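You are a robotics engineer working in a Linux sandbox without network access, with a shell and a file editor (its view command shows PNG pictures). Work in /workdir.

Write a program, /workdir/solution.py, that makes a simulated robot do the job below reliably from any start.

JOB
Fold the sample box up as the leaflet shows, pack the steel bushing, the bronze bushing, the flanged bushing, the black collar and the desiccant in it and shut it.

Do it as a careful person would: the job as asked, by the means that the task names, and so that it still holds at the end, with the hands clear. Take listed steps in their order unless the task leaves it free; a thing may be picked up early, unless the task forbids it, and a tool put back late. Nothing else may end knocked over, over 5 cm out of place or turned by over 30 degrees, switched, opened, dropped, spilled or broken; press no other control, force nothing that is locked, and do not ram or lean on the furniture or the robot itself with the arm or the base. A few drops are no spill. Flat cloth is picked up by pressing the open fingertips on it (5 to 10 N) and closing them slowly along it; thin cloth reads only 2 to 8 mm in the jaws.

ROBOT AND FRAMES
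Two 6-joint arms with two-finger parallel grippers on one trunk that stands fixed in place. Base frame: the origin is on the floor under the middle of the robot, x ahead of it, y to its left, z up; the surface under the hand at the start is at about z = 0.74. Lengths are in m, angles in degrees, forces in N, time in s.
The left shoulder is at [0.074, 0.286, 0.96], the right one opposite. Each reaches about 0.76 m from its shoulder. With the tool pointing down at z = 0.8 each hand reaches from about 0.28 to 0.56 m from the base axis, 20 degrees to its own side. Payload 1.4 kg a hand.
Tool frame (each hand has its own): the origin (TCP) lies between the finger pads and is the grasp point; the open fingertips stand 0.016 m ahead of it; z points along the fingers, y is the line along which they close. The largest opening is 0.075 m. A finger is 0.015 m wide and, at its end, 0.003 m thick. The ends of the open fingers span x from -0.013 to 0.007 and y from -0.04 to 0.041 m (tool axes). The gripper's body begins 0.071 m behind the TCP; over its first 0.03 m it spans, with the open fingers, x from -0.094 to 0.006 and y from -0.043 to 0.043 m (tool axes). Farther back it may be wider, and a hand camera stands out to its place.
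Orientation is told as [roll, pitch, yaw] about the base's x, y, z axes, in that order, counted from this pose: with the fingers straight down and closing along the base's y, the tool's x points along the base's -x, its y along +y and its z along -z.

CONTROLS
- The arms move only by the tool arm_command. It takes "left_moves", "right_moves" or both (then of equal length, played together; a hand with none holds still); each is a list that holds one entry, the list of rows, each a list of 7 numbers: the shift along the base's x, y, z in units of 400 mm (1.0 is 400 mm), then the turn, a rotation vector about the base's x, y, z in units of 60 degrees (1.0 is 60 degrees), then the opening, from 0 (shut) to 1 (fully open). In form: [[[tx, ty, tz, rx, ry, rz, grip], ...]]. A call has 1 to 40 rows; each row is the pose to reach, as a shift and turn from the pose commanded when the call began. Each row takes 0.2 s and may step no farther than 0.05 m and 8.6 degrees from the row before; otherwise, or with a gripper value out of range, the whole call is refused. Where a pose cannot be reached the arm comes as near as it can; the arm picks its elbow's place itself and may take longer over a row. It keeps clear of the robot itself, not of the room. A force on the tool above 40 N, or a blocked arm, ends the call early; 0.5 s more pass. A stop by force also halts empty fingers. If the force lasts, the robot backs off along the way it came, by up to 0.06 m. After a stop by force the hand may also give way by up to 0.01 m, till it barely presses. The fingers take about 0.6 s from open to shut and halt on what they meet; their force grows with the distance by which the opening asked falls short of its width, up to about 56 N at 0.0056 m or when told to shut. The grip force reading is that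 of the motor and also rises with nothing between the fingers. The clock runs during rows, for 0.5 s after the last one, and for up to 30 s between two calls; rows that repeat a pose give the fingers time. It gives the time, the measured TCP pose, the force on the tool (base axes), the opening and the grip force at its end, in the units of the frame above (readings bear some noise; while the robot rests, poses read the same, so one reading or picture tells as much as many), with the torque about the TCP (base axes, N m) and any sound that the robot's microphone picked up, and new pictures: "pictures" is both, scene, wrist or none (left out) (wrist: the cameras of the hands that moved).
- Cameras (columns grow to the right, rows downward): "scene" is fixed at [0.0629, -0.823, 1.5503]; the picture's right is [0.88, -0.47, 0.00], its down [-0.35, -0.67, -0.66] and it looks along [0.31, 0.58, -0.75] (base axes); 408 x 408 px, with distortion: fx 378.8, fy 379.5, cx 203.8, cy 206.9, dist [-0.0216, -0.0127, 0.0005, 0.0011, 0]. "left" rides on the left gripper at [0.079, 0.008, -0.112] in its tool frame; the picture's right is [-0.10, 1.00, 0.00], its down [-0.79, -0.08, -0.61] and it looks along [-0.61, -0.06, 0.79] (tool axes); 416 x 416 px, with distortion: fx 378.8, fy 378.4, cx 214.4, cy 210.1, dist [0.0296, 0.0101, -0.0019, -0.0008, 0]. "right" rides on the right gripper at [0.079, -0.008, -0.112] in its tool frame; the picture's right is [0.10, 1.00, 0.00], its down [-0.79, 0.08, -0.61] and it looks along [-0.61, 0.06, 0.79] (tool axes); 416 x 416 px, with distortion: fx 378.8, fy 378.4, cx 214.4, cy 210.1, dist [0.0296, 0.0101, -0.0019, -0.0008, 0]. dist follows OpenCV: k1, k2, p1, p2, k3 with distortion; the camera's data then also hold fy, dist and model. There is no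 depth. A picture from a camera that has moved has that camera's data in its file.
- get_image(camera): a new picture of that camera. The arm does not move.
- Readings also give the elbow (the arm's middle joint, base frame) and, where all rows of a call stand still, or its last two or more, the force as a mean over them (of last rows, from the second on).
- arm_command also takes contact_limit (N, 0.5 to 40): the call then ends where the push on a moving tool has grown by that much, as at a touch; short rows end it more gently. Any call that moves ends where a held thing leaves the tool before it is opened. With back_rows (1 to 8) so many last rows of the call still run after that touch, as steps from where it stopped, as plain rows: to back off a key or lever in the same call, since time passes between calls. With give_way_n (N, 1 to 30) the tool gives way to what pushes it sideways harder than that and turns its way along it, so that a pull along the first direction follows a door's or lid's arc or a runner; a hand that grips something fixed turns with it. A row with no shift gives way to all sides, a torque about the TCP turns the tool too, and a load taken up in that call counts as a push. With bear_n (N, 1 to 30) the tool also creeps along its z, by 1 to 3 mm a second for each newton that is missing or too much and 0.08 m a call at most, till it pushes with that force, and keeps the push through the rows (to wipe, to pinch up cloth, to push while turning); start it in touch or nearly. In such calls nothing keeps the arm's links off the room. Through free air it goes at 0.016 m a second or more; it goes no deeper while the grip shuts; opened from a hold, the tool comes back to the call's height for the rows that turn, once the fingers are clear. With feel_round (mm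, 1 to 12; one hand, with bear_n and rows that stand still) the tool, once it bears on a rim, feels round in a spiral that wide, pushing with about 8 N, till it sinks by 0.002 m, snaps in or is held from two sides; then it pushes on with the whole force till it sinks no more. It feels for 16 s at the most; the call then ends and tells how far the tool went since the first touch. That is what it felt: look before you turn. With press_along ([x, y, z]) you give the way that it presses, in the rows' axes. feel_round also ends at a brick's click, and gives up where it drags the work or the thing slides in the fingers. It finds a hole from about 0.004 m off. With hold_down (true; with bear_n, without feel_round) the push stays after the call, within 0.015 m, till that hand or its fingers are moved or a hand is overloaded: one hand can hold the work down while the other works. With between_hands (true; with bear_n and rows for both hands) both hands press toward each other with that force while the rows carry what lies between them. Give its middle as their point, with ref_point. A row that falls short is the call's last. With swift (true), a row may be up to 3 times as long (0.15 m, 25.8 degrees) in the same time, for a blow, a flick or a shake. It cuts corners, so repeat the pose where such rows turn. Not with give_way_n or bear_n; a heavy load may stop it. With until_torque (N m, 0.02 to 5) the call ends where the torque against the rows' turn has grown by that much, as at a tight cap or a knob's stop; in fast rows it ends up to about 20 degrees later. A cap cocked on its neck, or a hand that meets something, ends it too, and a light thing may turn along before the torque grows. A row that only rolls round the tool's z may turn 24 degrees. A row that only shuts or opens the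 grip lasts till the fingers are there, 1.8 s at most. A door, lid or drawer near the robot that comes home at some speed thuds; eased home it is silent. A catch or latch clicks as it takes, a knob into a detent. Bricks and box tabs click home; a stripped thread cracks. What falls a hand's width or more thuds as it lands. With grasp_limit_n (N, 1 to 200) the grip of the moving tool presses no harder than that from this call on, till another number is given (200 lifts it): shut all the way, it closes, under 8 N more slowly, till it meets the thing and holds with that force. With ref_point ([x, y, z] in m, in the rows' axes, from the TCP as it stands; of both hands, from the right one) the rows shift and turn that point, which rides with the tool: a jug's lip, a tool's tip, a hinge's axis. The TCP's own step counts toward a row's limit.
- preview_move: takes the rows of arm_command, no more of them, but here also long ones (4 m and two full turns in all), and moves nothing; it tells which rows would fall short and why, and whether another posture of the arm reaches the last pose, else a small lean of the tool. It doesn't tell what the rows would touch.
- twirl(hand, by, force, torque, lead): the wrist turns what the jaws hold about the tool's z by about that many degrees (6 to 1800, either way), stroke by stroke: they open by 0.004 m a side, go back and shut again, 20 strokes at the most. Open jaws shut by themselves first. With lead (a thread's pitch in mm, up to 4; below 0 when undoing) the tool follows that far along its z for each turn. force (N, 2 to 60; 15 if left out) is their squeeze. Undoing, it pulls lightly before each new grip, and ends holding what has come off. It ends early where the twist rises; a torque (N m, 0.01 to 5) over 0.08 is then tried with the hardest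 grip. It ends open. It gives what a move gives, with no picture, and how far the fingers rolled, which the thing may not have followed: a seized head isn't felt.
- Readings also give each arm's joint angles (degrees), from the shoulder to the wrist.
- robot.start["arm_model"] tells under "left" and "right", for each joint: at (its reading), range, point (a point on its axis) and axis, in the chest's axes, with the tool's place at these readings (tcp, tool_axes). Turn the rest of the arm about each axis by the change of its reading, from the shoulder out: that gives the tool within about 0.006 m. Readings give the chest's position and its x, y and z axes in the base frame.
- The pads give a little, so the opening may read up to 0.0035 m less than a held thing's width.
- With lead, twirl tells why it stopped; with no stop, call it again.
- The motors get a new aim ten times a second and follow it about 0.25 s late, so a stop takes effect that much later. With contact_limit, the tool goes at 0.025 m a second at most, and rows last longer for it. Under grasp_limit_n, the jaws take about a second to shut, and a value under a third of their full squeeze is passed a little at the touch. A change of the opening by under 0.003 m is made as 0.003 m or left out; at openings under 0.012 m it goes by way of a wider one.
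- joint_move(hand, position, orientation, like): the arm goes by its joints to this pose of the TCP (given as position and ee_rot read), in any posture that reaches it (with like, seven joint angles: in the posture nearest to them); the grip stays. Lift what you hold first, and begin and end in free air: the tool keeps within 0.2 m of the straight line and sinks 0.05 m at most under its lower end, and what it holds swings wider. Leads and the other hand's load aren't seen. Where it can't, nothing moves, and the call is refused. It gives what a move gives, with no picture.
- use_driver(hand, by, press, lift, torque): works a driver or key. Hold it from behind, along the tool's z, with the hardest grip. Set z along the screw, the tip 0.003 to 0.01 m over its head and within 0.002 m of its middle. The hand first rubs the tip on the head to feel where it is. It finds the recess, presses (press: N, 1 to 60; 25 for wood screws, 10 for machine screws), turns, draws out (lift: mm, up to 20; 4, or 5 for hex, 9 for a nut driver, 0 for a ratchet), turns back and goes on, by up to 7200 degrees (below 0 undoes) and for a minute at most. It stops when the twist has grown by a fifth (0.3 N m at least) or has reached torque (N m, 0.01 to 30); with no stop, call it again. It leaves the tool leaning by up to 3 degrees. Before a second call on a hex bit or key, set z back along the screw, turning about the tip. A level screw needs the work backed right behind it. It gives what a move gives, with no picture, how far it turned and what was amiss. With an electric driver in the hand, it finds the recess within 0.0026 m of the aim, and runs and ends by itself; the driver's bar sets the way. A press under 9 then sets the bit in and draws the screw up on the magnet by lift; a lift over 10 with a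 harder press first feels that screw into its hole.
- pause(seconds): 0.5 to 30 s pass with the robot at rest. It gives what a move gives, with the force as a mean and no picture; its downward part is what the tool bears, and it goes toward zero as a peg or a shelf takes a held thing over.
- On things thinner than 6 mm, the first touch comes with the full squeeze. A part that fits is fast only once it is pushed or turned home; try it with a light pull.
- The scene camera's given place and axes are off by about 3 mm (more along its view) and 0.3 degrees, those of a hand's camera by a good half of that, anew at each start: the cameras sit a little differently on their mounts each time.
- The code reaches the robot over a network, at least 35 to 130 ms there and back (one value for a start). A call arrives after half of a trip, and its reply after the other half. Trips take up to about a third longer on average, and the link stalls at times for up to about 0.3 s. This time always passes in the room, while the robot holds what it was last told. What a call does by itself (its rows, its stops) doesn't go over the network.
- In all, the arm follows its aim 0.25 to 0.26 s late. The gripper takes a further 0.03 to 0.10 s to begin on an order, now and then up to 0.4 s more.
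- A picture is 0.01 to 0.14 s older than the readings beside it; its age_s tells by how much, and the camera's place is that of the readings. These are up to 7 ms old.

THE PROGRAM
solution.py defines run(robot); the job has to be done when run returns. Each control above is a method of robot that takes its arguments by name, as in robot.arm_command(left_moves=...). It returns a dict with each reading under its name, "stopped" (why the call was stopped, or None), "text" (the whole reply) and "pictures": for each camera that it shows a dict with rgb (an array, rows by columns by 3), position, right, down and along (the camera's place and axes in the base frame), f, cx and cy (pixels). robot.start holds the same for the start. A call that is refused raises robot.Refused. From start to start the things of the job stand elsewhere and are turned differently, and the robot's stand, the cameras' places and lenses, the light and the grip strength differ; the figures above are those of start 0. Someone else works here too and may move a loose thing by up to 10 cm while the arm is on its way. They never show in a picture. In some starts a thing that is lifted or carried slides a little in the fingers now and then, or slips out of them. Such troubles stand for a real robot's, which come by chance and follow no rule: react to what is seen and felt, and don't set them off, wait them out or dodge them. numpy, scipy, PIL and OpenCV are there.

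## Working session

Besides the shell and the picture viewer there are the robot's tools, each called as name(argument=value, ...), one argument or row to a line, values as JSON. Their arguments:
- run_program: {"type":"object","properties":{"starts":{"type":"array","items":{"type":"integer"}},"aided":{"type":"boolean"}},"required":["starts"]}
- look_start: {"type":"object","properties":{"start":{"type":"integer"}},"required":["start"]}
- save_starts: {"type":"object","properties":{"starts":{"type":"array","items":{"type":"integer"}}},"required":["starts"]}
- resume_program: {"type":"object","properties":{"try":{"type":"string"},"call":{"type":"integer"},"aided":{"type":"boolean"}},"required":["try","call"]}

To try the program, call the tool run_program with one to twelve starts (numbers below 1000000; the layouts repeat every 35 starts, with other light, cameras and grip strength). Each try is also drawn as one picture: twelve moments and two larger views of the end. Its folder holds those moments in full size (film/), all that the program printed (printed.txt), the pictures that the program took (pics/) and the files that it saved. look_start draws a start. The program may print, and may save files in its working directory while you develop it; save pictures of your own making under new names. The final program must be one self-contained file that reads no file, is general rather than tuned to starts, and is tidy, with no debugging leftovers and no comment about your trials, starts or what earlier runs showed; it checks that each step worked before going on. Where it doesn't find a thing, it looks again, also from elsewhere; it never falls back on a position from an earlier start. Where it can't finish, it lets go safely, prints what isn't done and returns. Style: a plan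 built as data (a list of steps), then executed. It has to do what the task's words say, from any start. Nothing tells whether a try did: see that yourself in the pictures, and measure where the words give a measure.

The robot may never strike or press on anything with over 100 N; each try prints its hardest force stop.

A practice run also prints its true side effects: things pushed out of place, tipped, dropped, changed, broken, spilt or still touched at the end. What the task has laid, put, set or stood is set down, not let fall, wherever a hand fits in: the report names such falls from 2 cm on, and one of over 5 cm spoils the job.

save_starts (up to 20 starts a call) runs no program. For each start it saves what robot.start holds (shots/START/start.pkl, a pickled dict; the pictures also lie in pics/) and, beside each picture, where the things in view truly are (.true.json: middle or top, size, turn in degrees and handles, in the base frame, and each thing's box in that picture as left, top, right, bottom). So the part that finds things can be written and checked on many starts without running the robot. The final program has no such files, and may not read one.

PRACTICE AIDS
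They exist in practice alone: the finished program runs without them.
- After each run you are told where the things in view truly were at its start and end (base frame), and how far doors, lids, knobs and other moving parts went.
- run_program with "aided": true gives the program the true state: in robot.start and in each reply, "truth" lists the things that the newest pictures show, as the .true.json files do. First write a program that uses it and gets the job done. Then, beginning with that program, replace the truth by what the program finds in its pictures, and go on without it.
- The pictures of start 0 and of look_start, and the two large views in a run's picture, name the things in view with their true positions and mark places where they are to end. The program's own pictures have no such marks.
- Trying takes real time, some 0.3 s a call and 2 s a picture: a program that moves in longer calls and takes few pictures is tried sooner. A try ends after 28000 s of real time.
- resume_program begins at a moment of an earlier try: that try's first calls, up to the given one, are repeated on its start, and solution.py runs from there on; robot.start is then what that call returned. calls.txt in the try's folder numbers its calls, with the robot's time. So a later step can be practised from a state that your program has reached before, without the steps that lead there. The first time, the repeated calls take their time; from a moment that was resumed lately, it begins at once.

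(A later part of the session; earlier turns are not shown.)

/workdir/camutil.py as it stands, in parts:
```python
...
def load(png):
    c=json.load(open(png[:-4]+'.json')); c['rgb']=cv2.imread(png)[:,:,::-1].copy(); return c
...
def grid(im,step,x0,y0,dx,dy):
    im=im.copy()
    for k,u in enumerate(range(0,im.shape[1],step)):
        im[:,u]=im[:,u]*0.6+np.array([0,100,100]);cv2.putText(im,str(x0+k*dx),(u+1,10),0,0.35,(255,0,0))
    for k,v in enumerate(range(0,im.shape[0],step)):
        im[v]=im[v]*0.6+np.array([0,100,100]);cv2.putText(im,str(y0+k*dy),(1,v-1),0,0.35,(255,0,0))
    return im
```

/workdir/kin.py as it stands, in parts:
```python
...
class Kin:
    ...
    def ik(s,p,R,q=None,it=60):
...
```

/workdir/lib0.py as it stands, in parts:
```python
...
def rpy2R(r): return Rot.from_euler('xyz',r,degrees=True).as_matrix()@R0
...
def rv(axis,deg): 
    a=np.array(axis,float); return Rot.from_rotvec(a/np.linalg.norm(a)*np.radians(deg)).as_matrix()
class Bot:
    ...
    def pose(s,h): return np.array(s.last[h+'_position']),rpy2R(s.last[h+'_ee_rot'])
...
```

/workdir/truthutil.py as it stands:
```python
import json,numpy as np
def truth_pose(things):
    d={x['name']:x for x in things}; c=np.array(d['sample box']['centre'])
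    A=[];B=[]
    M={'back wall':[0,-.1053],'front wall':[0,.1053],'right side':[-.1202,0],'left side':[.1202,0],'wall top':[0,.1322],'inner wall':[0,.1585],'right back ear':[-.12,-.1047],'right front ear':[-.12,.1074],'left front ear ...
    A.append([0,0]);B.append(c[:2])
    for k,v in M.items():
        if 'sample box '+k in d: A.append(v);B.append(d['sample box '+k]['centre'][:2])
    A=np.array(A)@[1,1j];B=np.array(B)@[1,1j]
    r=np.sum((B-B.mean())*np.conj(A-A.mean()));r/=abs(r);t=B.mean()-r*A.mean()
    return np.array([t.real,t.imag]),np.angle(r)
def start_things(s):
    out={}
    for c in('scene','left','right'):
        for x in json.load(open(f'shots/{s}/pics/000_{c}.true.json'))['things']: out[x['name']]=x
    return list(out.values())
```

run_program(
  starts=[12,18,13],
  aided=true,
)

```text
start 12: the program ran to its end; ended at 177 s after 63 calls; force stops 0; side effects: none; picture: runs/008_start12/film.png
truly, at the start (base frame, m): sample box middle [0.437, -0.013, 0.741], turned -173.0 degrees; steel bushing middle [0.454, 0.34, 0.75], turned 82.0 degrees; sample box inside top [0.437, -0.015, 0.743], turned -173.0 degrees; bronze bushing middle [0.31, 0.275, 0.75], turned -114.0 degrees; flanged bushing middle [0.342, 0.196, 0.75], turned -112.0 degrees; black collar middle [0.442, 0.202, 0.748], turned -111.0 degrees; desiccant middle [0.54, 0.214, 0.75], turned 11.0 degrees; sample box right side middle [0.318, -0.028, 0.741], turned to 0.0 degrees (shut 90.0, open 0.0); sample box right back ear middle [0.331, -0.132, 0.741], turned to 0.0 degrees (shut 90.0, open 0.0); sample box right front ear middle [0.305, 0.079, 0.741], turned to -0.0 degrees (shut 90.0, open 0.0); sample box back wall middle [0.45, -0.117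, 0.741], turned to -0.0 degrees (shut 90.0, open 0.0); sample box right lid wing middle [0.353, -0.233, 0.741], turned to 0.0 degrees (shut 90.0, open 0.0); sample box front wall middle [0.424, 0.092, 0.741], turned to -0.0 degrees (shut 90.0, open 0.0); sample box inner wall middle [0.417, 0.144, 0.741], turned to 0.0 degrees (shut 90.0, open 0.0); sample box wall top middle [0.421, 0.118, 0.741], turned to -0.0 degrees (shut 90.0, open 0.0); sample box lid middle [0.462, -0.217, 0.741], turned to 0.0 degrees (shut 90.0, open 0.0)
truly, at the end (base frame, m): sample box middle [0.437, -0.013, 0.741], turned -173.0 degrees; sample box inside top [0.437, -0.015, 0.743], turned -173.0 degrees; black collar middle [0.442, 0.202, 0.748], turned -111.0 degrees; desiccant middle [0.54, 0.214, 0.75], turned 11.0 degrees; sample box right lid wing middle [0.353, -0.233, 0.742], turned to -0.0 degrees (shut 90.0, open 0.0); sample box lid flap middle [0.474, -0.311, 0.741], turned to 0.0 degrees (shut 90.0, open 0.0); sample box lid middle [0.462, -0.217, 0.742], turned to -0.0 degrees (shut 90.0, open 0.0); sample box right back ear middle [0.33, -0.132, 0.742], turned to 0.0 degrees (shut 90.0, open 0.0); sample box inner wall middle [0.417, 0.144, 0.742], turned to -0.0 degrees (shut 90.0, open 0.0)
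truly, parts that move: sample box right side turns from 90 (shut) to 0 (open) degrees: 0 at the start, 0 to 0 on the way, 0 at the end; sample box right back ear turns from 90 (shut) to 0 (open) degrees: 0 at the start, 0 to 0 on the way, 0 at the end; sample box right front ear turns from 90 (shut) to 0 (open) degrees: -0 at the start, -0 to -0 on the way, -0 at the end; sample box back wall turns from 90 (shut) to 0 (open) degrees: -0 at the start, -0 to -0 on the way, 0 at the end; sample box right lid wing turns from 90 (shut) to 0 (open) degrees: 0 at the start, 0 to 0 on the way, -0 at the end; sample box front wall turns from 90 (shut) to 0 (open) degrees: -0 at the start, -0 to -0 on the way, -0 at the end; sample box inner wall turns from 90 (shut) to 0 (open) degrees: 0 at the start, 0 to 0 on the way, -0 at the end; sample box wall top turns from 90 (shut) to 0 (open) degrees: -0 at the start, -0 to -0 on the way, -0 at the end
time_s: 3.1
left_position: [0.2497, 0.5006, 0.9568]
left_ee_rot: [0.9, -0.3, 0.3]
left_contact_force: [0.7, -0.4, 2.0]
left_wrist_torque: [-0.01, 0.08, 0.05]
left_grip_width: 0.0749
left_grasp_force: 0.1
left_joint angles: [-40.4, 7.3, 0.0, 102.1, 69.8, 90.5, -40.1]
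left_elbow: [0.101, 0.3349, 1.2221]
right_position: [0.25, -0.4981, 0.9491]
right_ee_rot: [-0.1, 1.4, -2.4]
right_contact_force: [3.2, -1.9, 1.3]
right_wrist_torque: [-0.01, 0.06, -0.04]
right_grip_width: 0.0749
right_grasp_force: 0.0
right_joint angles: [-40.0, 9.2, 0.0, 102.0, 70.0, 90.9, -37.6]
right_elbow: [0.1079, -0.3398, 1.2211]
chest position: [-0.0001, -0.0, 0.96]
chest axes: [[1.0, -0.0001, 0.0], [0.0001, 1.0, 0.0], [0.0, 0.0, 1.0]]

start 18: the program ran to its end; ended at 194 s after 63 calls; force stops 0; side effects: none; picture: runs/008_start18/film.png
truly, at the start (base frame, m): sample box middle [0.44, -0.05, 0.741], turned 172.0 degrees; steel bushing middle [0.452, 0.182, 0.75], turned -140.0 degrees; sample box inside top [0.439, -0.052, 0.743], turned 172.0 degrees; bronze bushing middle [0.378, 0.263, 0.75], turned -98.0 degrees; flanged bushing middle [0.555, 0.176, 0.75], turned 108.0 degrees; black collar middle [0.534, 0.37, 0.748], turned 83.0 degrees; desiccant middle [0.618, 0.286, 0.75], turned -32.0 degrees; sample box right side middle [0.321, -0.034, 0.741], turned to 0.0 degrees (shut 90.0, open 0.0); sample box right front ear middle [0.336, 0.073, 0.741], turned to -0.0 degrees (shut 90.0, open 0.0); sample box right back ear middle [0.306, -0.137, 0.741], turned to 0.0 degrees (shut 90.0, open 0.0); sample box inner wall middle [0.461, 0.107, 0.741], turned to 0.0 degrees (shut 90.0, open 0.0); sample box front wall middle [0.454, 0.054, 0.741], turned to -0.0 degrees (shut 90.0, open 0.0); sample box wall top middle [0.458, 0.081, 0.741], turned to -0.0 degrees (shut 90.0, open 0.0); sample box back wall middle [0.425, -0.154, 0.741], turned to -0.0 degrees (shut 90.0, open 0.0); sample box right lid wing middle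 [0.302, -0.241, 0.741], turned to 0.0 degrees (shut 90.0, open 0.0); sample box lid middle [0.411, -0.253, 0.741], turned to 0.0 degrees (shut 90.0, open 0.0)
truly, at the end (base frame, m): sample box middle [0.44, -0.05, 0.741], turned 172.0 degrees; steel bushing middle [0.452, 0.182, 0.75], turned -140.0 degrees; flanged bushing middle [0.555, 0.176, 0.75], turned 108.0 degrees; black collar middle [0.534, 0.37, 0.748], turned 83.0 degrees; desiccant middle [0.618, 0.286, 0.75], turned -32.0 degrees; sample box lid flap middle [0.398, -0.348, 0.741], turned to 0.0 degrees (shut 90.0, open 0.0); sample box right lid wing middle [0.302, -0.241, 0.741], turned to 0.0 degrees (shut 90.0, open 0.0); sample box lid middle [0.411, -0.253, 0.741], turned to 0.0 degrees (shut 90.0, open 0.0); sample box left lid wing middle [0.52, -0.272, 0.741], turned to 0.0 degrees (shut 90.0, open 0.0); sample box right back ear middle [0.306, -0.137, 0.741], turned to 0.0 degrees (shut 90.0, open 0.0); sample box back wall middle [0.425, -0.154, 0.741], turned to -0.0 degrees (shut 90.0, open 0.0)
truly, parts that move: sample box right side turns from 90 (shut) to 0 (open) degrees: 0 at the start, 0 to 0 on the way, 0 at the end; sample box right front ear turns from 90 (shut) to 0 (open) degrees: -0 at the start, -0 to -0 on the way, -0 at the end; sample box right back ear turns from 90 (shut) to 0 (open) degrees: 0 at the start, 0 to 0 on the way, 0 at the end; sample box inner wall turns from 90 (shut) to 0 (open) degrees: 0 at the start, 0 to 0 on the way, 0 at the end; sample box front wall turns from 90 (shut) to 0 (open) degrees: -0 at the start, -0 to -0 on the way, -0 at the end; sample box wall top turns from 90 (shut) to 0 (open) degrees: -0 at the start, -0 to -0 on the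 way, -0 at the end; sample box back wall turns from 90 (shut) to 0 (open) degrees: -0 at the start, -0 to -0 on the way, -0 at the end; sample box right lid wing turns from 90 (shut) to 0 (open) degrees: 0 at the start, 0 to 0 on the way, 0 at the end
time_s: 3.0
left_position: [0.2506, 0.5012, 0.948]
left_ee_rot: [0.2, 0.9, 0.6]
left_contact_force: [3.7, 3.0, 0.9]
left_wrist_torque: [0.02, 0.04, 0.02]
left_grip_width: 0.0749
left_grasp_force: 0.0
left_joint angles: [-40.3, 9.1, 0.0, 102.2, 69.3, 90.7, -39.7]
left_elbow: [0.1071, 0.3398, 1.2209]
right_position: [0.2503, -0.4981, 0.948]
right_ee_rot: [0.3, 1.2, -2.3]
right_contact_force: [3.9, -3.2, 1.1]
right_wrist_torque: [0.03, 0.05, -0.03]
right_grip_width: 0.0749
right_grasp_force: 0.0
right_joint angles: [-40.1, 9.3, 0.0, 102.0, 69.8, 90.5, -37.8]
right_elbow: [0.1082, -0.34, 1.2209]
chest position: [-0.0001, -0.0001, 0.9602]
chest axes: [[1.0, -0.0002, 0.0], [0.0002, 1.0, 0.0], [0.0, 0.0, 1.0]]

start 13: the program ran to its end; ended at 189 s after 63 calls; force stops 0; side effects: none; picture: runs/008_start13/film.png
truly, at the start (base frame, m): sample box middle [0.483, -0.102, 0.741], turned -169.0 degrees; steel bushing middle [0.308, 0.07, 0.75], turned 27.0 degrees; sample box inside top [0.483, -0.104, 0.743], turned -169.0 degrees; bronze bushing middle [0.284, 0.165, 0.75], turned 36.0 degrees; flanged bushing middle [0.456, 0.194, 0.75], turned -178.0 degrees; black collar middle [0.428, 0.098, 0.748], turned -8.0 degrees; desiccant middle [0.372, 0.194, 0.75], turned -167.0 degrees; sample box right front ear middle [0.344, -0.021, 0.741], turned to -0.0 degrees (shut 90.0, open 0.0); sample box right side middle [0.365, -0.126, 0.741], turned to 0.0 degrees (shut 90.0, open 0.0);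 sample box front wall middle [0.462, 0.001, 0.741], turned to -0.0 degrees (shut 90.0, open 0.0); sample box wall top middle [0.457, 0.027, 0.741], turned to -0.0 degrees (shut 90.0, open 0.0); sample box inner wall middle [0.452, 0.053, 0.741], turned to 0.0 degrees (shut 90.0, open 0.0); sample box right back ear middle [0.386, -0.229, 0.741], turned to 0.0 degrees (shut 90.0, open 0.0); sample box back wall middle [0.504, -0.206, 0.741], turned to -0.0 degrees (shut 90.0, open 0.0); sample box right lid wing middle [0.417, -0.328, 0.741], turned to 0.0 degrees (shut 90.0, open 0.0); sample box left front ear middle [0.579, 0.027, 0.741], turned to -0.0 degrees (shut 90.0, open 0.0)
truly, at the end (base frame, m): sample box middle [0.483, -0.102, 0.741], turned -169.0 degrees; steel bushing middle [0.308, 0.07, 0.75], turned 27.0 degrees; sample box inside top [0.483, -0.104, 0.743], turned -169.0 degrees; bronze bushing middle [0.284, 0.165, 0.75], turned 36.0 degrees; flanged bushing middle [0.456, 0.194, 0.75], turned -178.0 degrees; black collar middle [0.428, 0.098, 0.748], turned -8.0 degrees; desiccant middle [0.372, 0.194, 0.75], turned -167.0 degrees; sample box right lid wing middle [0.417, -0.328, 0.741], turned to 0.0 degrees (shut 90.0, open 0.0); sample box right back ear middle [0.386, -0.229, 0.741], turned to 0.0 degrees (shut 90.0, open 0.0); sample box lid flap middle [0.543, -0.397, 0.741], turned to 0.0 degrees (shut 90.0, open 0.0); sample box lid middle [0.524, -0.304, 0.741], turned to 0.0 degrees (shut 90.0, open 0.0); sample box back wall middle [0.504, -0.206, 0.741], turned to -0.0 degrees (shut 90.0, open 0.0); sample box right side middle [0.365, -0.126, 0.741], turned to 0.0 degrees (shut 90.0, open 0.0)
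truly, parts that move: sample box right front ear turns from 90 (shut) to 0 (open) degrees: -0 at the start, -0 to -0 on the way, -0 at the end; sample box right side turns from 90 (shut) to 0 (open) degrees: 0 at the start, 0 to 0 on the way, 0 at the end; sample box front wall turns from 90 (shut) to 0 (open) degrees: -0 at the start, -0 to -0 on the way, -0 at the end; sample box wall top turns from 90 (shut) to 0 (open) degrees: -0 at the start, -0 to -0 on the way, -0 at the end; sample box inner wall turns from 90 (shut) to 0 (open) degrees: 0 at the start, 0 to 0 on the way, 0 at the end; sample box right back ear turns from 90 (shut) to 0 (open) degrees: 0 at the start, 0 to 0 on the way, 0 at the end; sample box back wall turns from 90 (shut) to 0 (open) degrees: -0 at the start, -0 to -0 on the way, -0 at the end; sample box right lid wing turns from 90 (shut) to 0 (open) degrees: 0 at the start, 0 to 0 on the way, 0 at the end
time_s: 3.1
left_position: [0.2501, 0.5005, 0.9559]
left_ee_rot: [0.9, -0.2, 0.3]
left_contact_force: [1.1, -0.2, 1.9]
left_wrist_torque: [-0.02, 0.05, 0.07]
left_grip_width: 0.075
left_grasp_force: 0.0
left_joint angles: [-40.4, 7.5, 0.0, 102.1, 69.7, 90.5, -40.1]
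left_elbow: [0.1009, 0.335, 1.2221]
right_position: [0.2525, -0.5003, 0.9484]
right_ee_rot: [-0.7, 1.0, -2.6]
right_contact_force: [4.1, -2.2, 0.7]
right_wrist_torque: [-0.02, 0.02, -0.07]
right_grip_width: 0.075
right_grasp_force: 0.0
right_joint angles: [-39.9, 9.2, 0.0, 101.9, 69.2, 91.1, -37.4]
right_elbow: [0.1079, -0.3398, 1.2209]
chest position: [-0.0, -0.0, 0.96]
chest axes: [[1.0, -0.0002, 0.0], [0.0002, 1.0, 0.0], [0.0, 0.0, 1.0]]
```

```bash
cd /workdir; cat > an1.py <<'E'
import pickle,numpy as np
from kin import *; from lib0 import *
import matplotlib; matplotlib.use('Agg'); import matplotlib.pyplot as plt
fig,ax=plt.subplots(2,6,figsize=(18,6))
for s in(12,18,13):
    log=pickle.load(open(f'runs/008_start{s}/log.pkl','rb'))
    for hi,h in enumerate(('left','right')):
        K=Kin(log[0],h);prev=None;D=[];E=[];Q=[]
        for hh,cmd,r in log[1:]:
            if hh!=h: continue
            q=np.radians(np.array(r[h+'_joint angles'])[K.IDX]); qc,e=K.ik(cmd[0],cmd[1],q)
            qm,e=K.ik(np.array(r[h+'_position']),rpy2R(r[h+'_ee_rot']),q)
            if prev is not None: D.append(qc-prev);E.append(qm-qc);Q.append(q)
            prev=qc
        D=np.degrees(D);E=np.degrees(E)
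        for j in range(6): ax[hi,j].plot(D[:,j],E[:,j],'.');ax[hi,j].grid(True)
plt.tight_layout();plt.savefig('v/a.png',dpi=90)
E
python3 an1.py
```

```text
Traceback (most recent call last):
  File "/workdir/an1.py", line 3, in <module>
    import matplotlib; matplotlib.use('Agg'); import matplotlib.pyplot as plt
    ^^^^^^^^^^^^^^^^^
ModuleNotFoundError: No module named 'matplotlib'
```

View /workdir/v/a.png

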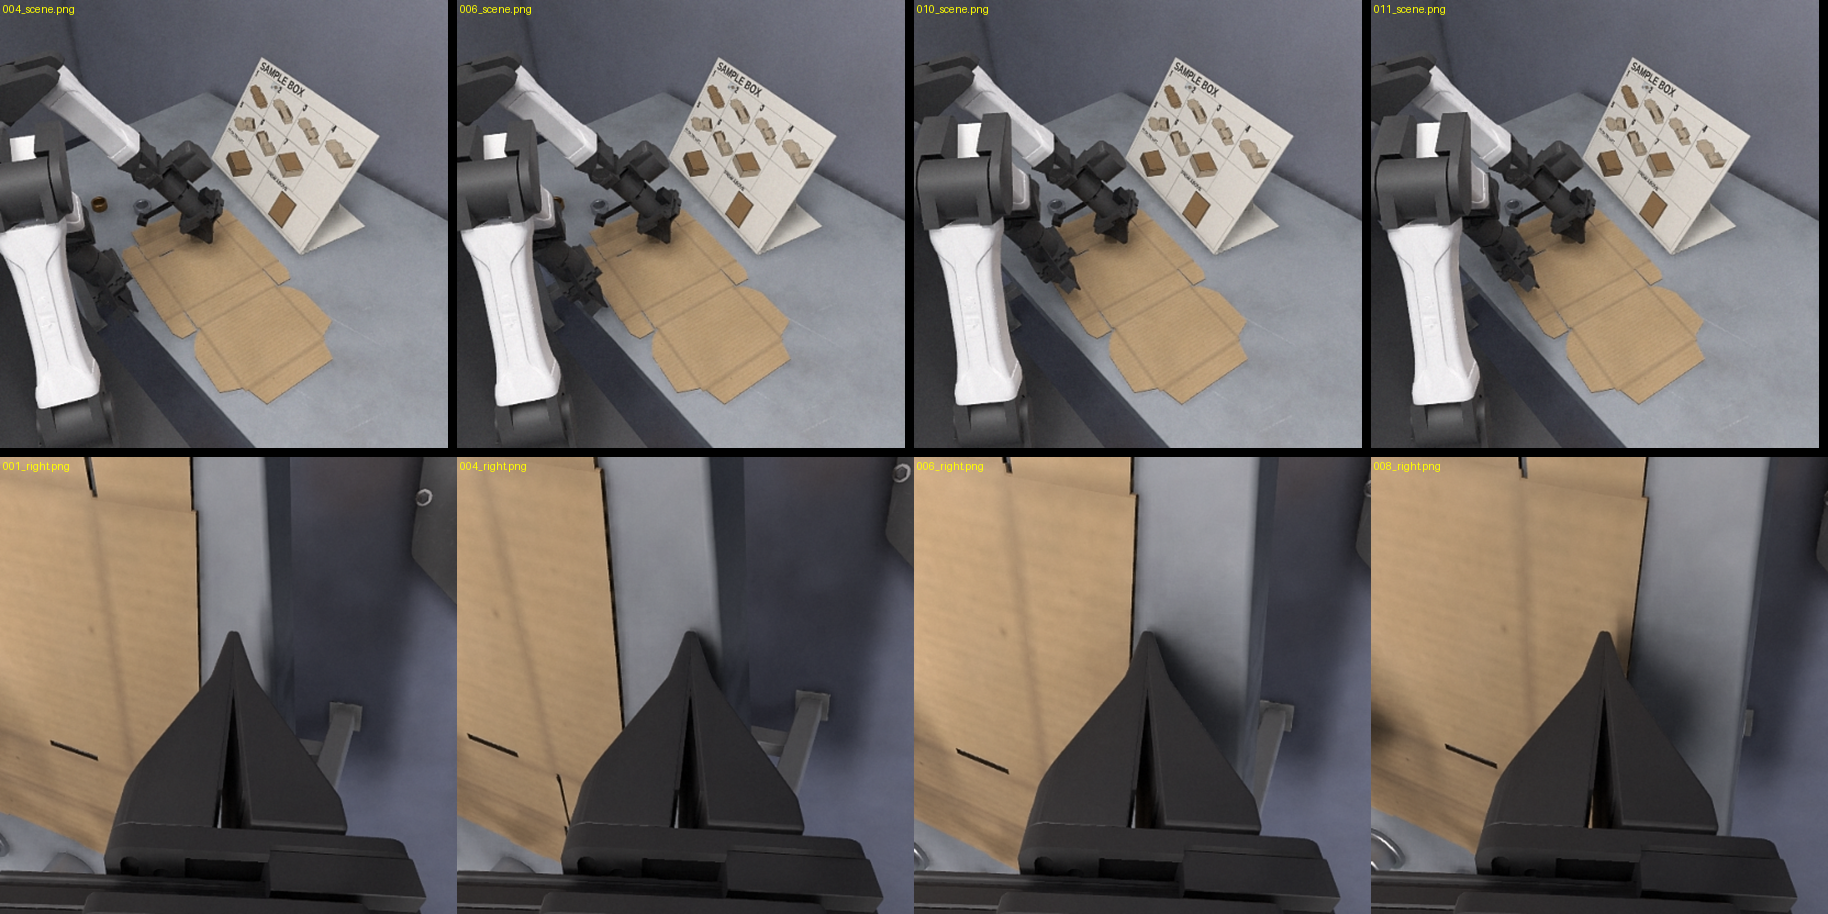

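```bash
cd /workdir; cat > an1.py <<'E'
import pickle,numpy as np
from kin import *; from lib0 import *
np.set_printoptions(precision=2)
for s in(12,18,13):
    log=pickle.load(open(f'runs/008_start{s}/log.pkl','rb'))
    for hi,h in enumerate(('left','right')):
        K=Kin(log[0],h);prev=None;D=[];E=[];Q=[]
        for hh,cmd,r in log[1:]:
            if hh!=h: continue
            q=np.radians(np.array(r[h+'_joint angles'])[K.IDX]); qc,e=K.ik(cmd[0],cmd[1],q)
            qm,e=K.ik(np.array(r[h+'_position']),rpy2R(r[h+'_ee_rot']),q)
            if prev is not None: D.append(qc-prev);E.append(qm-qc);Q.append(q-qm)
            prev=qc
        D=np.degrees(D);E=np.degrees(E)
        P=[E[D[:,j]>2,j] for j in range(6)];N=[E[D[:,j]<-2,j] for j in range(6)]
        print(s,h,'up',np.array([np.median(x) for x in P]),np.array([x.std() for x in P]),'dn',np.array([np.median(x) for x in N]),np.array([x.std() for x in N]),np.degrees(np.abs(Q).max()).round(2))
E
python3 an1.py
```

```text
12 left up [-0.22 -1.41 -0.8  -0.86 -0.83 -0.77] [0.14 0.25 0.28 0.23 0.28 0.24] dn [0.34 1.56 1.12 1.09 0.89 0.8 ] [0.12 0.17 0.35 0.38 0.24 0.22] 0.23
12 right up [-0.23 -1.36 -0.63 -1.02 -1.   -0.84] [0.2  0.28 0.25 0.23 0.18 0.26] dn [0.38 1.33 1.28 0.75 1.01 0.93] [0.16 0.25 0.32 0.34 0.22 0.25] 0.21
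18 left up [-0.16 -1.45 -0.81 -1.04 -0.81 -0.8 ] [0.09 0.36 0.32 0.35 0.2  0.15] dn [0.21 1.76 1.   1.08 0.95 0.96] [0.07 0.24 0.48 0.35 0.25 0.16] 0.4
18 right up [-0.36 -1.12 -0.74 -0.96 -0.78 -0.72] [0.15 0.22 0.14 0.33 0.16 0.22] dn [0.37 1.44 0.97 1.01 0.85 0.73] [0.1  0.28 0.16 0.22 0.25 0.16] 0.17
13 left up [-0.25 -1.4  -0.55 -1.15 -0.85 -0.94] [0.12 0.41 0.55 0.48 0.22 0.24] dn [0.37 1.56 1.2  1.08 0.8  1.07] [0.14 0.23 0.78 0.4  0.23 0.21] 0.2
13 right up [-0.32 -1.31 -0.73 -0.67 -1.09 -0.91] [0.18 0.37 0.42 0.33 0.28 0.2 ] dn [0.33 1.3  1.03 0.9  0.98 0.82] [0.15 0.32 0.48 0.32 0.28 0.18] 0.32
```

```bash
cd /workdir
cat > vis0.py <<'E'
import numpy as np, cv2
from scipy.spatial.transform import Rotation as Rot
HALF=np.array([(0,181.5),(35,181.5),(38,185),(68,185),(71,181.5),(91.5,181.5),(94,135.4),(94,128.6),(96.5,128.6),(96.5,81.6),(99,81.6),(99,136.5),(131,136.5),(142,118),(142,78.2),(143.8,78.2),
 (143.8,-78.2),(142,-78.2),(142,-114),(131,-131.5),(99,-131.5),(99,-81.6),(96.5,-81.6),(96.5,-128.8),(92,-128.8),(92,-134),(110,-146),(122,-161),(130,-179),(130,-259),(92,-275),(92,-281.5),(88,-281.5),(75,-320),(0,-320)],float)
OUT=np.vstack([HALF[1:-1],(HALF*[-1,1])[::-1][1:-1]])
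SLOTS=[np.array([(35,72.5),(71,72.5),(71,77),(35,77)],float),np.array([(-71,72.5),(-35,72.5),(-35,77),(-71,77)],float)]
class Cam:
    def __init__(s,c):
        s.rgb=c['rgb'];s.p=np.array(c['position'],float);s.R=Rot.from_matrix(np.array([c['right'],c['down'],c['along']],float).T).as_matrix()
        s.K=np.array([[c['f'],0,c['cx']],[0,c['fy'],c['cy']],[0,0,1.]]);s.D=np.array(c['dist'],float)
    def pix(s,Q):
        D=s.D;z=np.maximum(Q[:,2],1e-3);x=Q[:,0]/z;y=Q[:,1]/z;r=np.minimum(x*x+y*y,2);k=1+D[0]*r+D[1]*r*r
        return np.stack([s.K[0,0]*(x*k+2*D[2]*x*y+D[3]*(r+2*x*x))+s.K[0,2],s.K[1,1]*(y*k+D[2]*(r+2*y*y)+2*D[3]*x*y)+s.K[1,2]],1)
    def proj(s,P,p=None,R=None):
        return s.pix((np.asarray(P,float).reshape(-1,3)-(s.p if p is None else p))@(s.R if R is None else R))
    def rays(s,uv):
        x=cv2.undistortPoints(np.asarray(uv,float).reshape(-1,1,2),s.K,s.D).reshape(-1,2);return np.c_[x,np.ones(len(x))]
def finger_mask(cam,tp,tR,w,grow=7):
    m=np.zeros(cam.rgb.shape[:2],np.uint8)
    lv=[(0.016,-0.006,0.0025),(-0.006,-0.022,0.006),(-0.04,-0.047,0.02),(-0.066,-0.094,0.022)]
    parts=[[(x,y,z) for x in(-0.094,0.007) for y in(-0.06,0.06) for z in(-0.064,-0.09)]]
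    for sg in(1,-1):
        for a,b in zip(lv,lv[1:]):
            parts.append([(x,sg*(w/2+y),z) for z,x0,t in(a,b) for x in(x0,0.007) for y in(0,t)])
    for P in parts:
        uv=cam.proj(tp+np.array(P)@tR.T); cv2.fillConvexPoly(m,cv2.convexHull(np.round(uv).astype(np.int32)),1)
    return cv2.dilate(m,np.ones((2*grow+1,)*2,np.uint8))>0
def samp(im,uv): return cv2.remap(im,uv[...,0].astype(np.float32).reshape(len(uv),-1),uv[...,1].astype(np.float32).reshape(len(uv),-1),cv2.INTER_LINEAR,borderMode=cv2.BORDER_REPLICATE).reshape(uv.shape[:-1])
_T={}
def template(sig):
    if sig not in _T:
        m=np.zeros((900,700),np.float32);cv2.fillPoly(m,[np.round(OUT+[350,500]).astype(np.int32)],1)
        _T[sig]=cv2.GaussianBlur(m,(0,0),sig)
    return _T[sig]
def move(p,R,x,c):
    Q=Rot.from_rotvec(x[3:]).as_matrix();return c+Q@(p-c)+x[:3],Q@R
def warm(rgb):
    f=cv2.GaussianBlur(rgb.astype(np.float32),(0,0),0.7);return (f[...,0]-f[...,2]),(f[...,0]-f[...,2])/(f.sum(2)/3+15)
def coarse(cam,p,R,c,fm,prior):
    n=warm(cam.rgb)[1];M=np.clip((n-0.15)/0.1,0,1).astype(np.float32);ok=(~fm).astype(np.float32)
    g=np.mgrid[4:412:6,4:412:6].reshape(2,-1).T[:,::-1];g=g[~fm[g[:,1],g[:,0]]];d=cam.rays(g);x=np.zeros(6)
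    def T(x,sig):
        a,B=move(p,R,x,c);D=d@B.T;P=a+D*((0.003-a[2])/np.minimum(D[:,2],-0.05))[:,None]
        return samp(template(sig),P[:,:2]*1000+[350,500])
    for sig in(16,8,4,2):
        s=sig*379/250;m=(cv2.GaussianBlur(M*ok,(0,0),s)/(cv2.GaussianBlur(ok,(0,0),s)+1e-6))[g[:,1],g[:,0]]
        for it in range(6):
            t=T(x,sig);J=np.stack([(T(x+e,sig)-T(x-e,sig))/(2*e.sum()) for e in np.diag([1e-3]*3+[4e-3]*3)],1)
            r=m-t;w=1/(1+(r/0.4)**2)/1.0
            x=x+np.linalg.solve((J.T*w)@J+np.diag(prior**-2.),(J.T*w)@r-x/prior**2)
    return move(p,R,x,c),np.mean(np.abs(r)>0.5)
def edge_pts(step=3):
    P=[];N=[]
    for poly in [OUT]+SLOTS:
        for a,b in zip(poly,np.roll(poly,-1,0)):
            L=np.linalg.norm(b-a)
            if L<4: continue
            t=(b-a)/L;k=max(1,int((L-3)/step))
            for s in (np.arange(k)+.5)/k*(L-3)+1.5: P.append(a+t*s);N.append([-t[1],t[0]])
    return np.c_[np.array(P)/1000,np.full(len(P),0.003)],np.c_[N,np.zeros(len(N))]
EP,EN=edge_pts()
def fine(cam,p,R,c,fm,prior):
    W=warm(cam.rgb)[0];x=np.zeros(6);H,Wd=W.shape
    for rng in(10,6,3,3,2):
        f=lambda x,P=EP:cam.proj(P,*move(p,R,x,c))
        uv=f(x);tg=f(x,EP+np.cross(EN,[0,0,1e-3]))-uv;n=np.c_[tg[:,1],-tg[:,0]];n/=np.linalg.norm(n,axis=1)[:,None]+1e-12
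        n*=np.sign(np.sum(n*(f(x,EP+EN*1e-3)-uv),1))[:,None]
        ok=(uv>3).all(1)&(uv<Wd-4).all(1);ok[ok]=~fm[uv[ok,1].astype(int),uv[ok,0].astype(int)]
        s=np.arange(-rng-1,rng+1.01,0.5);pr=samp(W,uv[ok][:,None]+n[ok][:,None]*s[None,:,None]);g=pr[:,:-2]-pr[:,2:]
        k=np.clip(np.argmax(g*np.exp(-.5*(s[1:-1]/(rng*1.2))**2),1),1,g.shape[1]-2);i=np.arange(len(k));a,b,cc=g[i,k-1],g[i,k],g[i,k+1]
        off=s[1:-1][k]+0.5*np.clip(0.5*(a-cc)/np.minimum(a-2*b+cc,-1e-6),-1,1);good=b>5
        J=np.stack([np.sum((f(x+e)-uv)*n,1)[ok]/1e-5 for e in np.eye(6)*1e-5],1);dx=np.zeros(6)
        for it in range(5):
            r=off-J@dx;w=good/(1+(r/(rng/4))**2)/4
            A=(J.T*w)@J+np.diag(prior**-2.);dx=np.linalg.solve(A,(J.T*w)@off-x/prior**2)
        x=x+dx
    return move(p,R,x,c),dict(n=int(good.sum()),of=int(ok.sum()),rms=float(np.median(np.abs(r[good]))) if good.any() else 9,cov=np.linalg.inv(A),idx=np.where(ok)[0][good],res=r[good])
def overlay(cam,p,R,col=(255,0,0),im=None):
    im=cv2.resize(cam.rgb,None,fx=2,fy=2,interpolation=cv2.INTER_CUBIC) if im is None else im
    for u in cam.proj(EP,p,R):
        if (np.abs(u)<1000).all(): cv2.circle(im,tuple(np.round(u*2+.5).astype(int)),1,col,-1)
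    return im
E
cat > an2.py <<'E'
import pickle,numpy as np
from kin import *; from lib0 import *; from vis0 import *
import truthutil
np.set_printoptions(precision=1)
ims=[];data={}
for s in(12,18,13):
    log=pickle.load(open(f'runs/008_start{s}/log.pkl','rb'));t,a=truthutil.truth_pose(log[0]['truth']);o=np.r_[t,0.74];B=rv([0,0,1],np.degrees(a))
    for h,cmd,r in log[3:-1]:
        cam=Cam(r['pictures'][h]);tp=np.array(r[h+'_position']);tR=rpy2R(r[h+'_ee_rot'])
        fm=finger_mask(cam,tp,tR,r[h+'_grip_width'])
        p=B.T@(cam.p-o);R=B.T@cam.R;c=B.T@(tp-o)
        (p1,R1),bad=coarse(cam,p,R,c,fm,np.array([.01]*3+[.06]*3))
        (p2,R2),info=fine(cam,p1,R1,c,fm,np.array([.01]*3+[.06]*3))
        Q=B@R2@cam.R.T;tt=o+B@p2+Q@(tp-cam.p)
        sd=np.sqrt(np.diag(info['cov']))
        data.setdefault((s,h),[]).append(dict(tp=tp,tR=tR,tt=tt,Q=Q,info=info,bad=bad,r={k:v for k,v in r.items() if k not in('pictures','truth')},B=B,p2=p2,R2=R2))
        if s==12 and len(data[s,h])<=12: print(s,h,tp*1000,'dp',(tt-tp)*1000,'dr(tool)',tR.T@Rot.from_matrix(Q).as_rotvec(degrees=True),'bad %.2f'%bad,info['n'],info['of'],'%.2f'%info['rms'],sd[:3]*1000)
        if s==12 and len(data[s,h])<=3:
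            im=overlay(cam,p2,R2);overlay(cam,p,R,(0,0,255),im);cs,_=cv2.findContours(cv2.resize(fm.astype(np.uint8),None,fx=2,fy=2),1,1);cv2.drawContours(im,cs,-1,(0,255,0));ims.append(cv2.resize(im,(600,600),interpolation=cv2.INTER_AREA))
    data[s]={k:v for k,v in log[0].items() if k!='pictures'}
pickle.dump(data,open('v/cal.pkl','wb'))
cv2.imwrite('v/a.png',np.vstack([np.hstack(ims[:3]),np.hstack(ims[3:])])[:,:,::-1])
E
time python3 an2.py
```

```text
12 right [ 441.2 -219.4  819.9] dp [-3.2 -5.5  1.3] dr(tool) [ 0.7  2.3 -1.1] bad 0.00 79 85 0.40 [3.9 5.  3.9]
12 right [ 404.1 -214.4  852.1] dp [ 2.4 -0.4  1.5] dr(tool) [ 3.1  1.5 -1.7] bad 0.04 66 66 0.14 [5.3 4.7 6.7]
12 right [315.4 -33.9 843.6] dp [ 4.6 -6.   1.2] dr(tool) [ 2.7  2.9 -1.2] bad 0.00 163 166 0.16 [0.2 1.9 3. ]
12 right [ 353.5 -130.5  806.9] dp [ 6.5 -2.6 -0.8] dr(tool) [ 3.2 -2.4 -2.5] bad 0.03 141 156 0.26 [0.9 0.7 1.1]
12 right [ 316.8 -185.   820.4] dp [ 5.6 -2.7  0.5] dr(tool) [ 4.2 -1.8 -0.7] bad 0.00 142 147 0.36 [0.4 0.6 1.4]
12 right [ 336.2 -181.9  839.1] dp [ 8.7 -4.7  2.4] dr(tool) [ 2.8 -2.2 -1. ] bad 0.02 121 121 0.18 [0.6 1.7 1.2]
12 right [408.3 -99.2 818.8] dp [ 4.6 -3.6 -4.5] dr(tool) [ 2.8 -4.1 -1. ] bad 0.00 97 103 0.14 [1.  1.8 2.6]
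12 right [523.  -51.  811.7] dp [-0.4  0.5 -6.6] dr(tool) [ 2.4  0.3 -0. ] bad 0.04 61 73 0.20 [4.3 5.  6.4]
12 right [337.2 112.5 851.9] dp [10.3 -6.8  0.5] dr(tool) [ 2.4 -0.6 -0.2] bad 0.01 139 141 0.38 [1.6 4.  1.5]
12 right [408.6 -70.1 781.6] dp [ 6.2 -3.3 -0.3] dr(tool) [ 1.5 -3.4 -1. ] bad 0.00 140 140 0.30 [0.5 0.9 1. ]
12 right [ 432.1 -124.3  815.6] dp [-0.8 -4.5 -0.4] dr(tool) [ 3.3  0.7 -0.9] bad 0.00 48 48 0.09 [8.8 7.2 8.2]
12 right [372.3  30.9 814.2] dp [ 7.8 -3.   0.3] dr(tool) [ 3.7 -0.7 -1. ] bad 0.02 91 101 0.20 [0.8 0.4 2.7]
12 left [308.3  81.6 848.1] dp [4.6 8.4 8.7] dr(tool) [ 0.7  3.6 -2.4] bad 0.00 125 126 0.57 [3.4 3.4 1.5]
12 left [402.1 -59.8 818.4] dp [-2.7  5.  -0.8] dr(tool) [-2.3 -1.5 -1.1] bad 0.00 78 81 0.50 [2.2 2.3 1.9]
12 left [ 369.7 -138.4  805.5] dp [-0.8 11.9 -0.7] dr(tool) [-3.1  1.1 -0.3] bad 0.00 82 91 0.32 [0.5 2.6 1.4]
12 left [429.5  39.3 850.6] dp [-5.9  6.3 -1.2] dr(tool) [-1.2  2.   0.1] bad 0.01 122 153 0.27 [2.2 1.4 1.5]
12 left [466.5  57.5 860.2] dp [-6.2  2.8  5.3] dr(tool) [-0.7  0.1 -0.1] bad 0.01 120 125 0.15 [2.5 0.9 1.7]
12 left [354.4 106.1 811.4] dp [-3.8  6.4  2.8] dr(tool) [-2.9  1.6 -0.9] bad 0.02 110 132 0.54 [0.4 1.5 1.6]
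12 left [326.1   9.4 815.7] dp [-1.4  6.8  6.7] dr(tool) [-1.5  0.8 -0.4] bad 0.01 136 141 0.31 [0.9 0.9 3. ]
12 left [385.3 -86.3 838.1] dp [ -4.4   9.9 -10.1] dr(tool) [-2.   0.4 -0.1] bad 0.02 132 172 0.23 [3.8 5.5 2.6]
12 left [449.8  -7.3 803.1] dp [-2.2  5.5 -0.4] dr(tool) [-1.7 -0.5 -0.2] bad 0.01 63 79 0.36 [2.1 1.4 1.7]
12 left [431.4 -30.6 801.5] dp [-0.1 -0.1 -1.5] dr(tool) [-0.3  0.8 -0.5] bad 0.00 19 24 0.40 [ 8.  10.   8.3]
12 left [361.3 -23.9 817.2] dp [ 1.7  8.4 -7.4] dr(tool) [-0.3  2.3 -0.1] bad 0.05 107 111 0.11 [1.6 4.8 3. ]
12 left [434.  -44.2 821.9] dp [-3.6  7.5 -1.5] dr(tool) [-1.9  1.  -0.2] bad 0.01 89 101 0.34 [1.7 4.  2.9]
real	0m14.896s
user	0m14.754s
sys	0m0.344s
```

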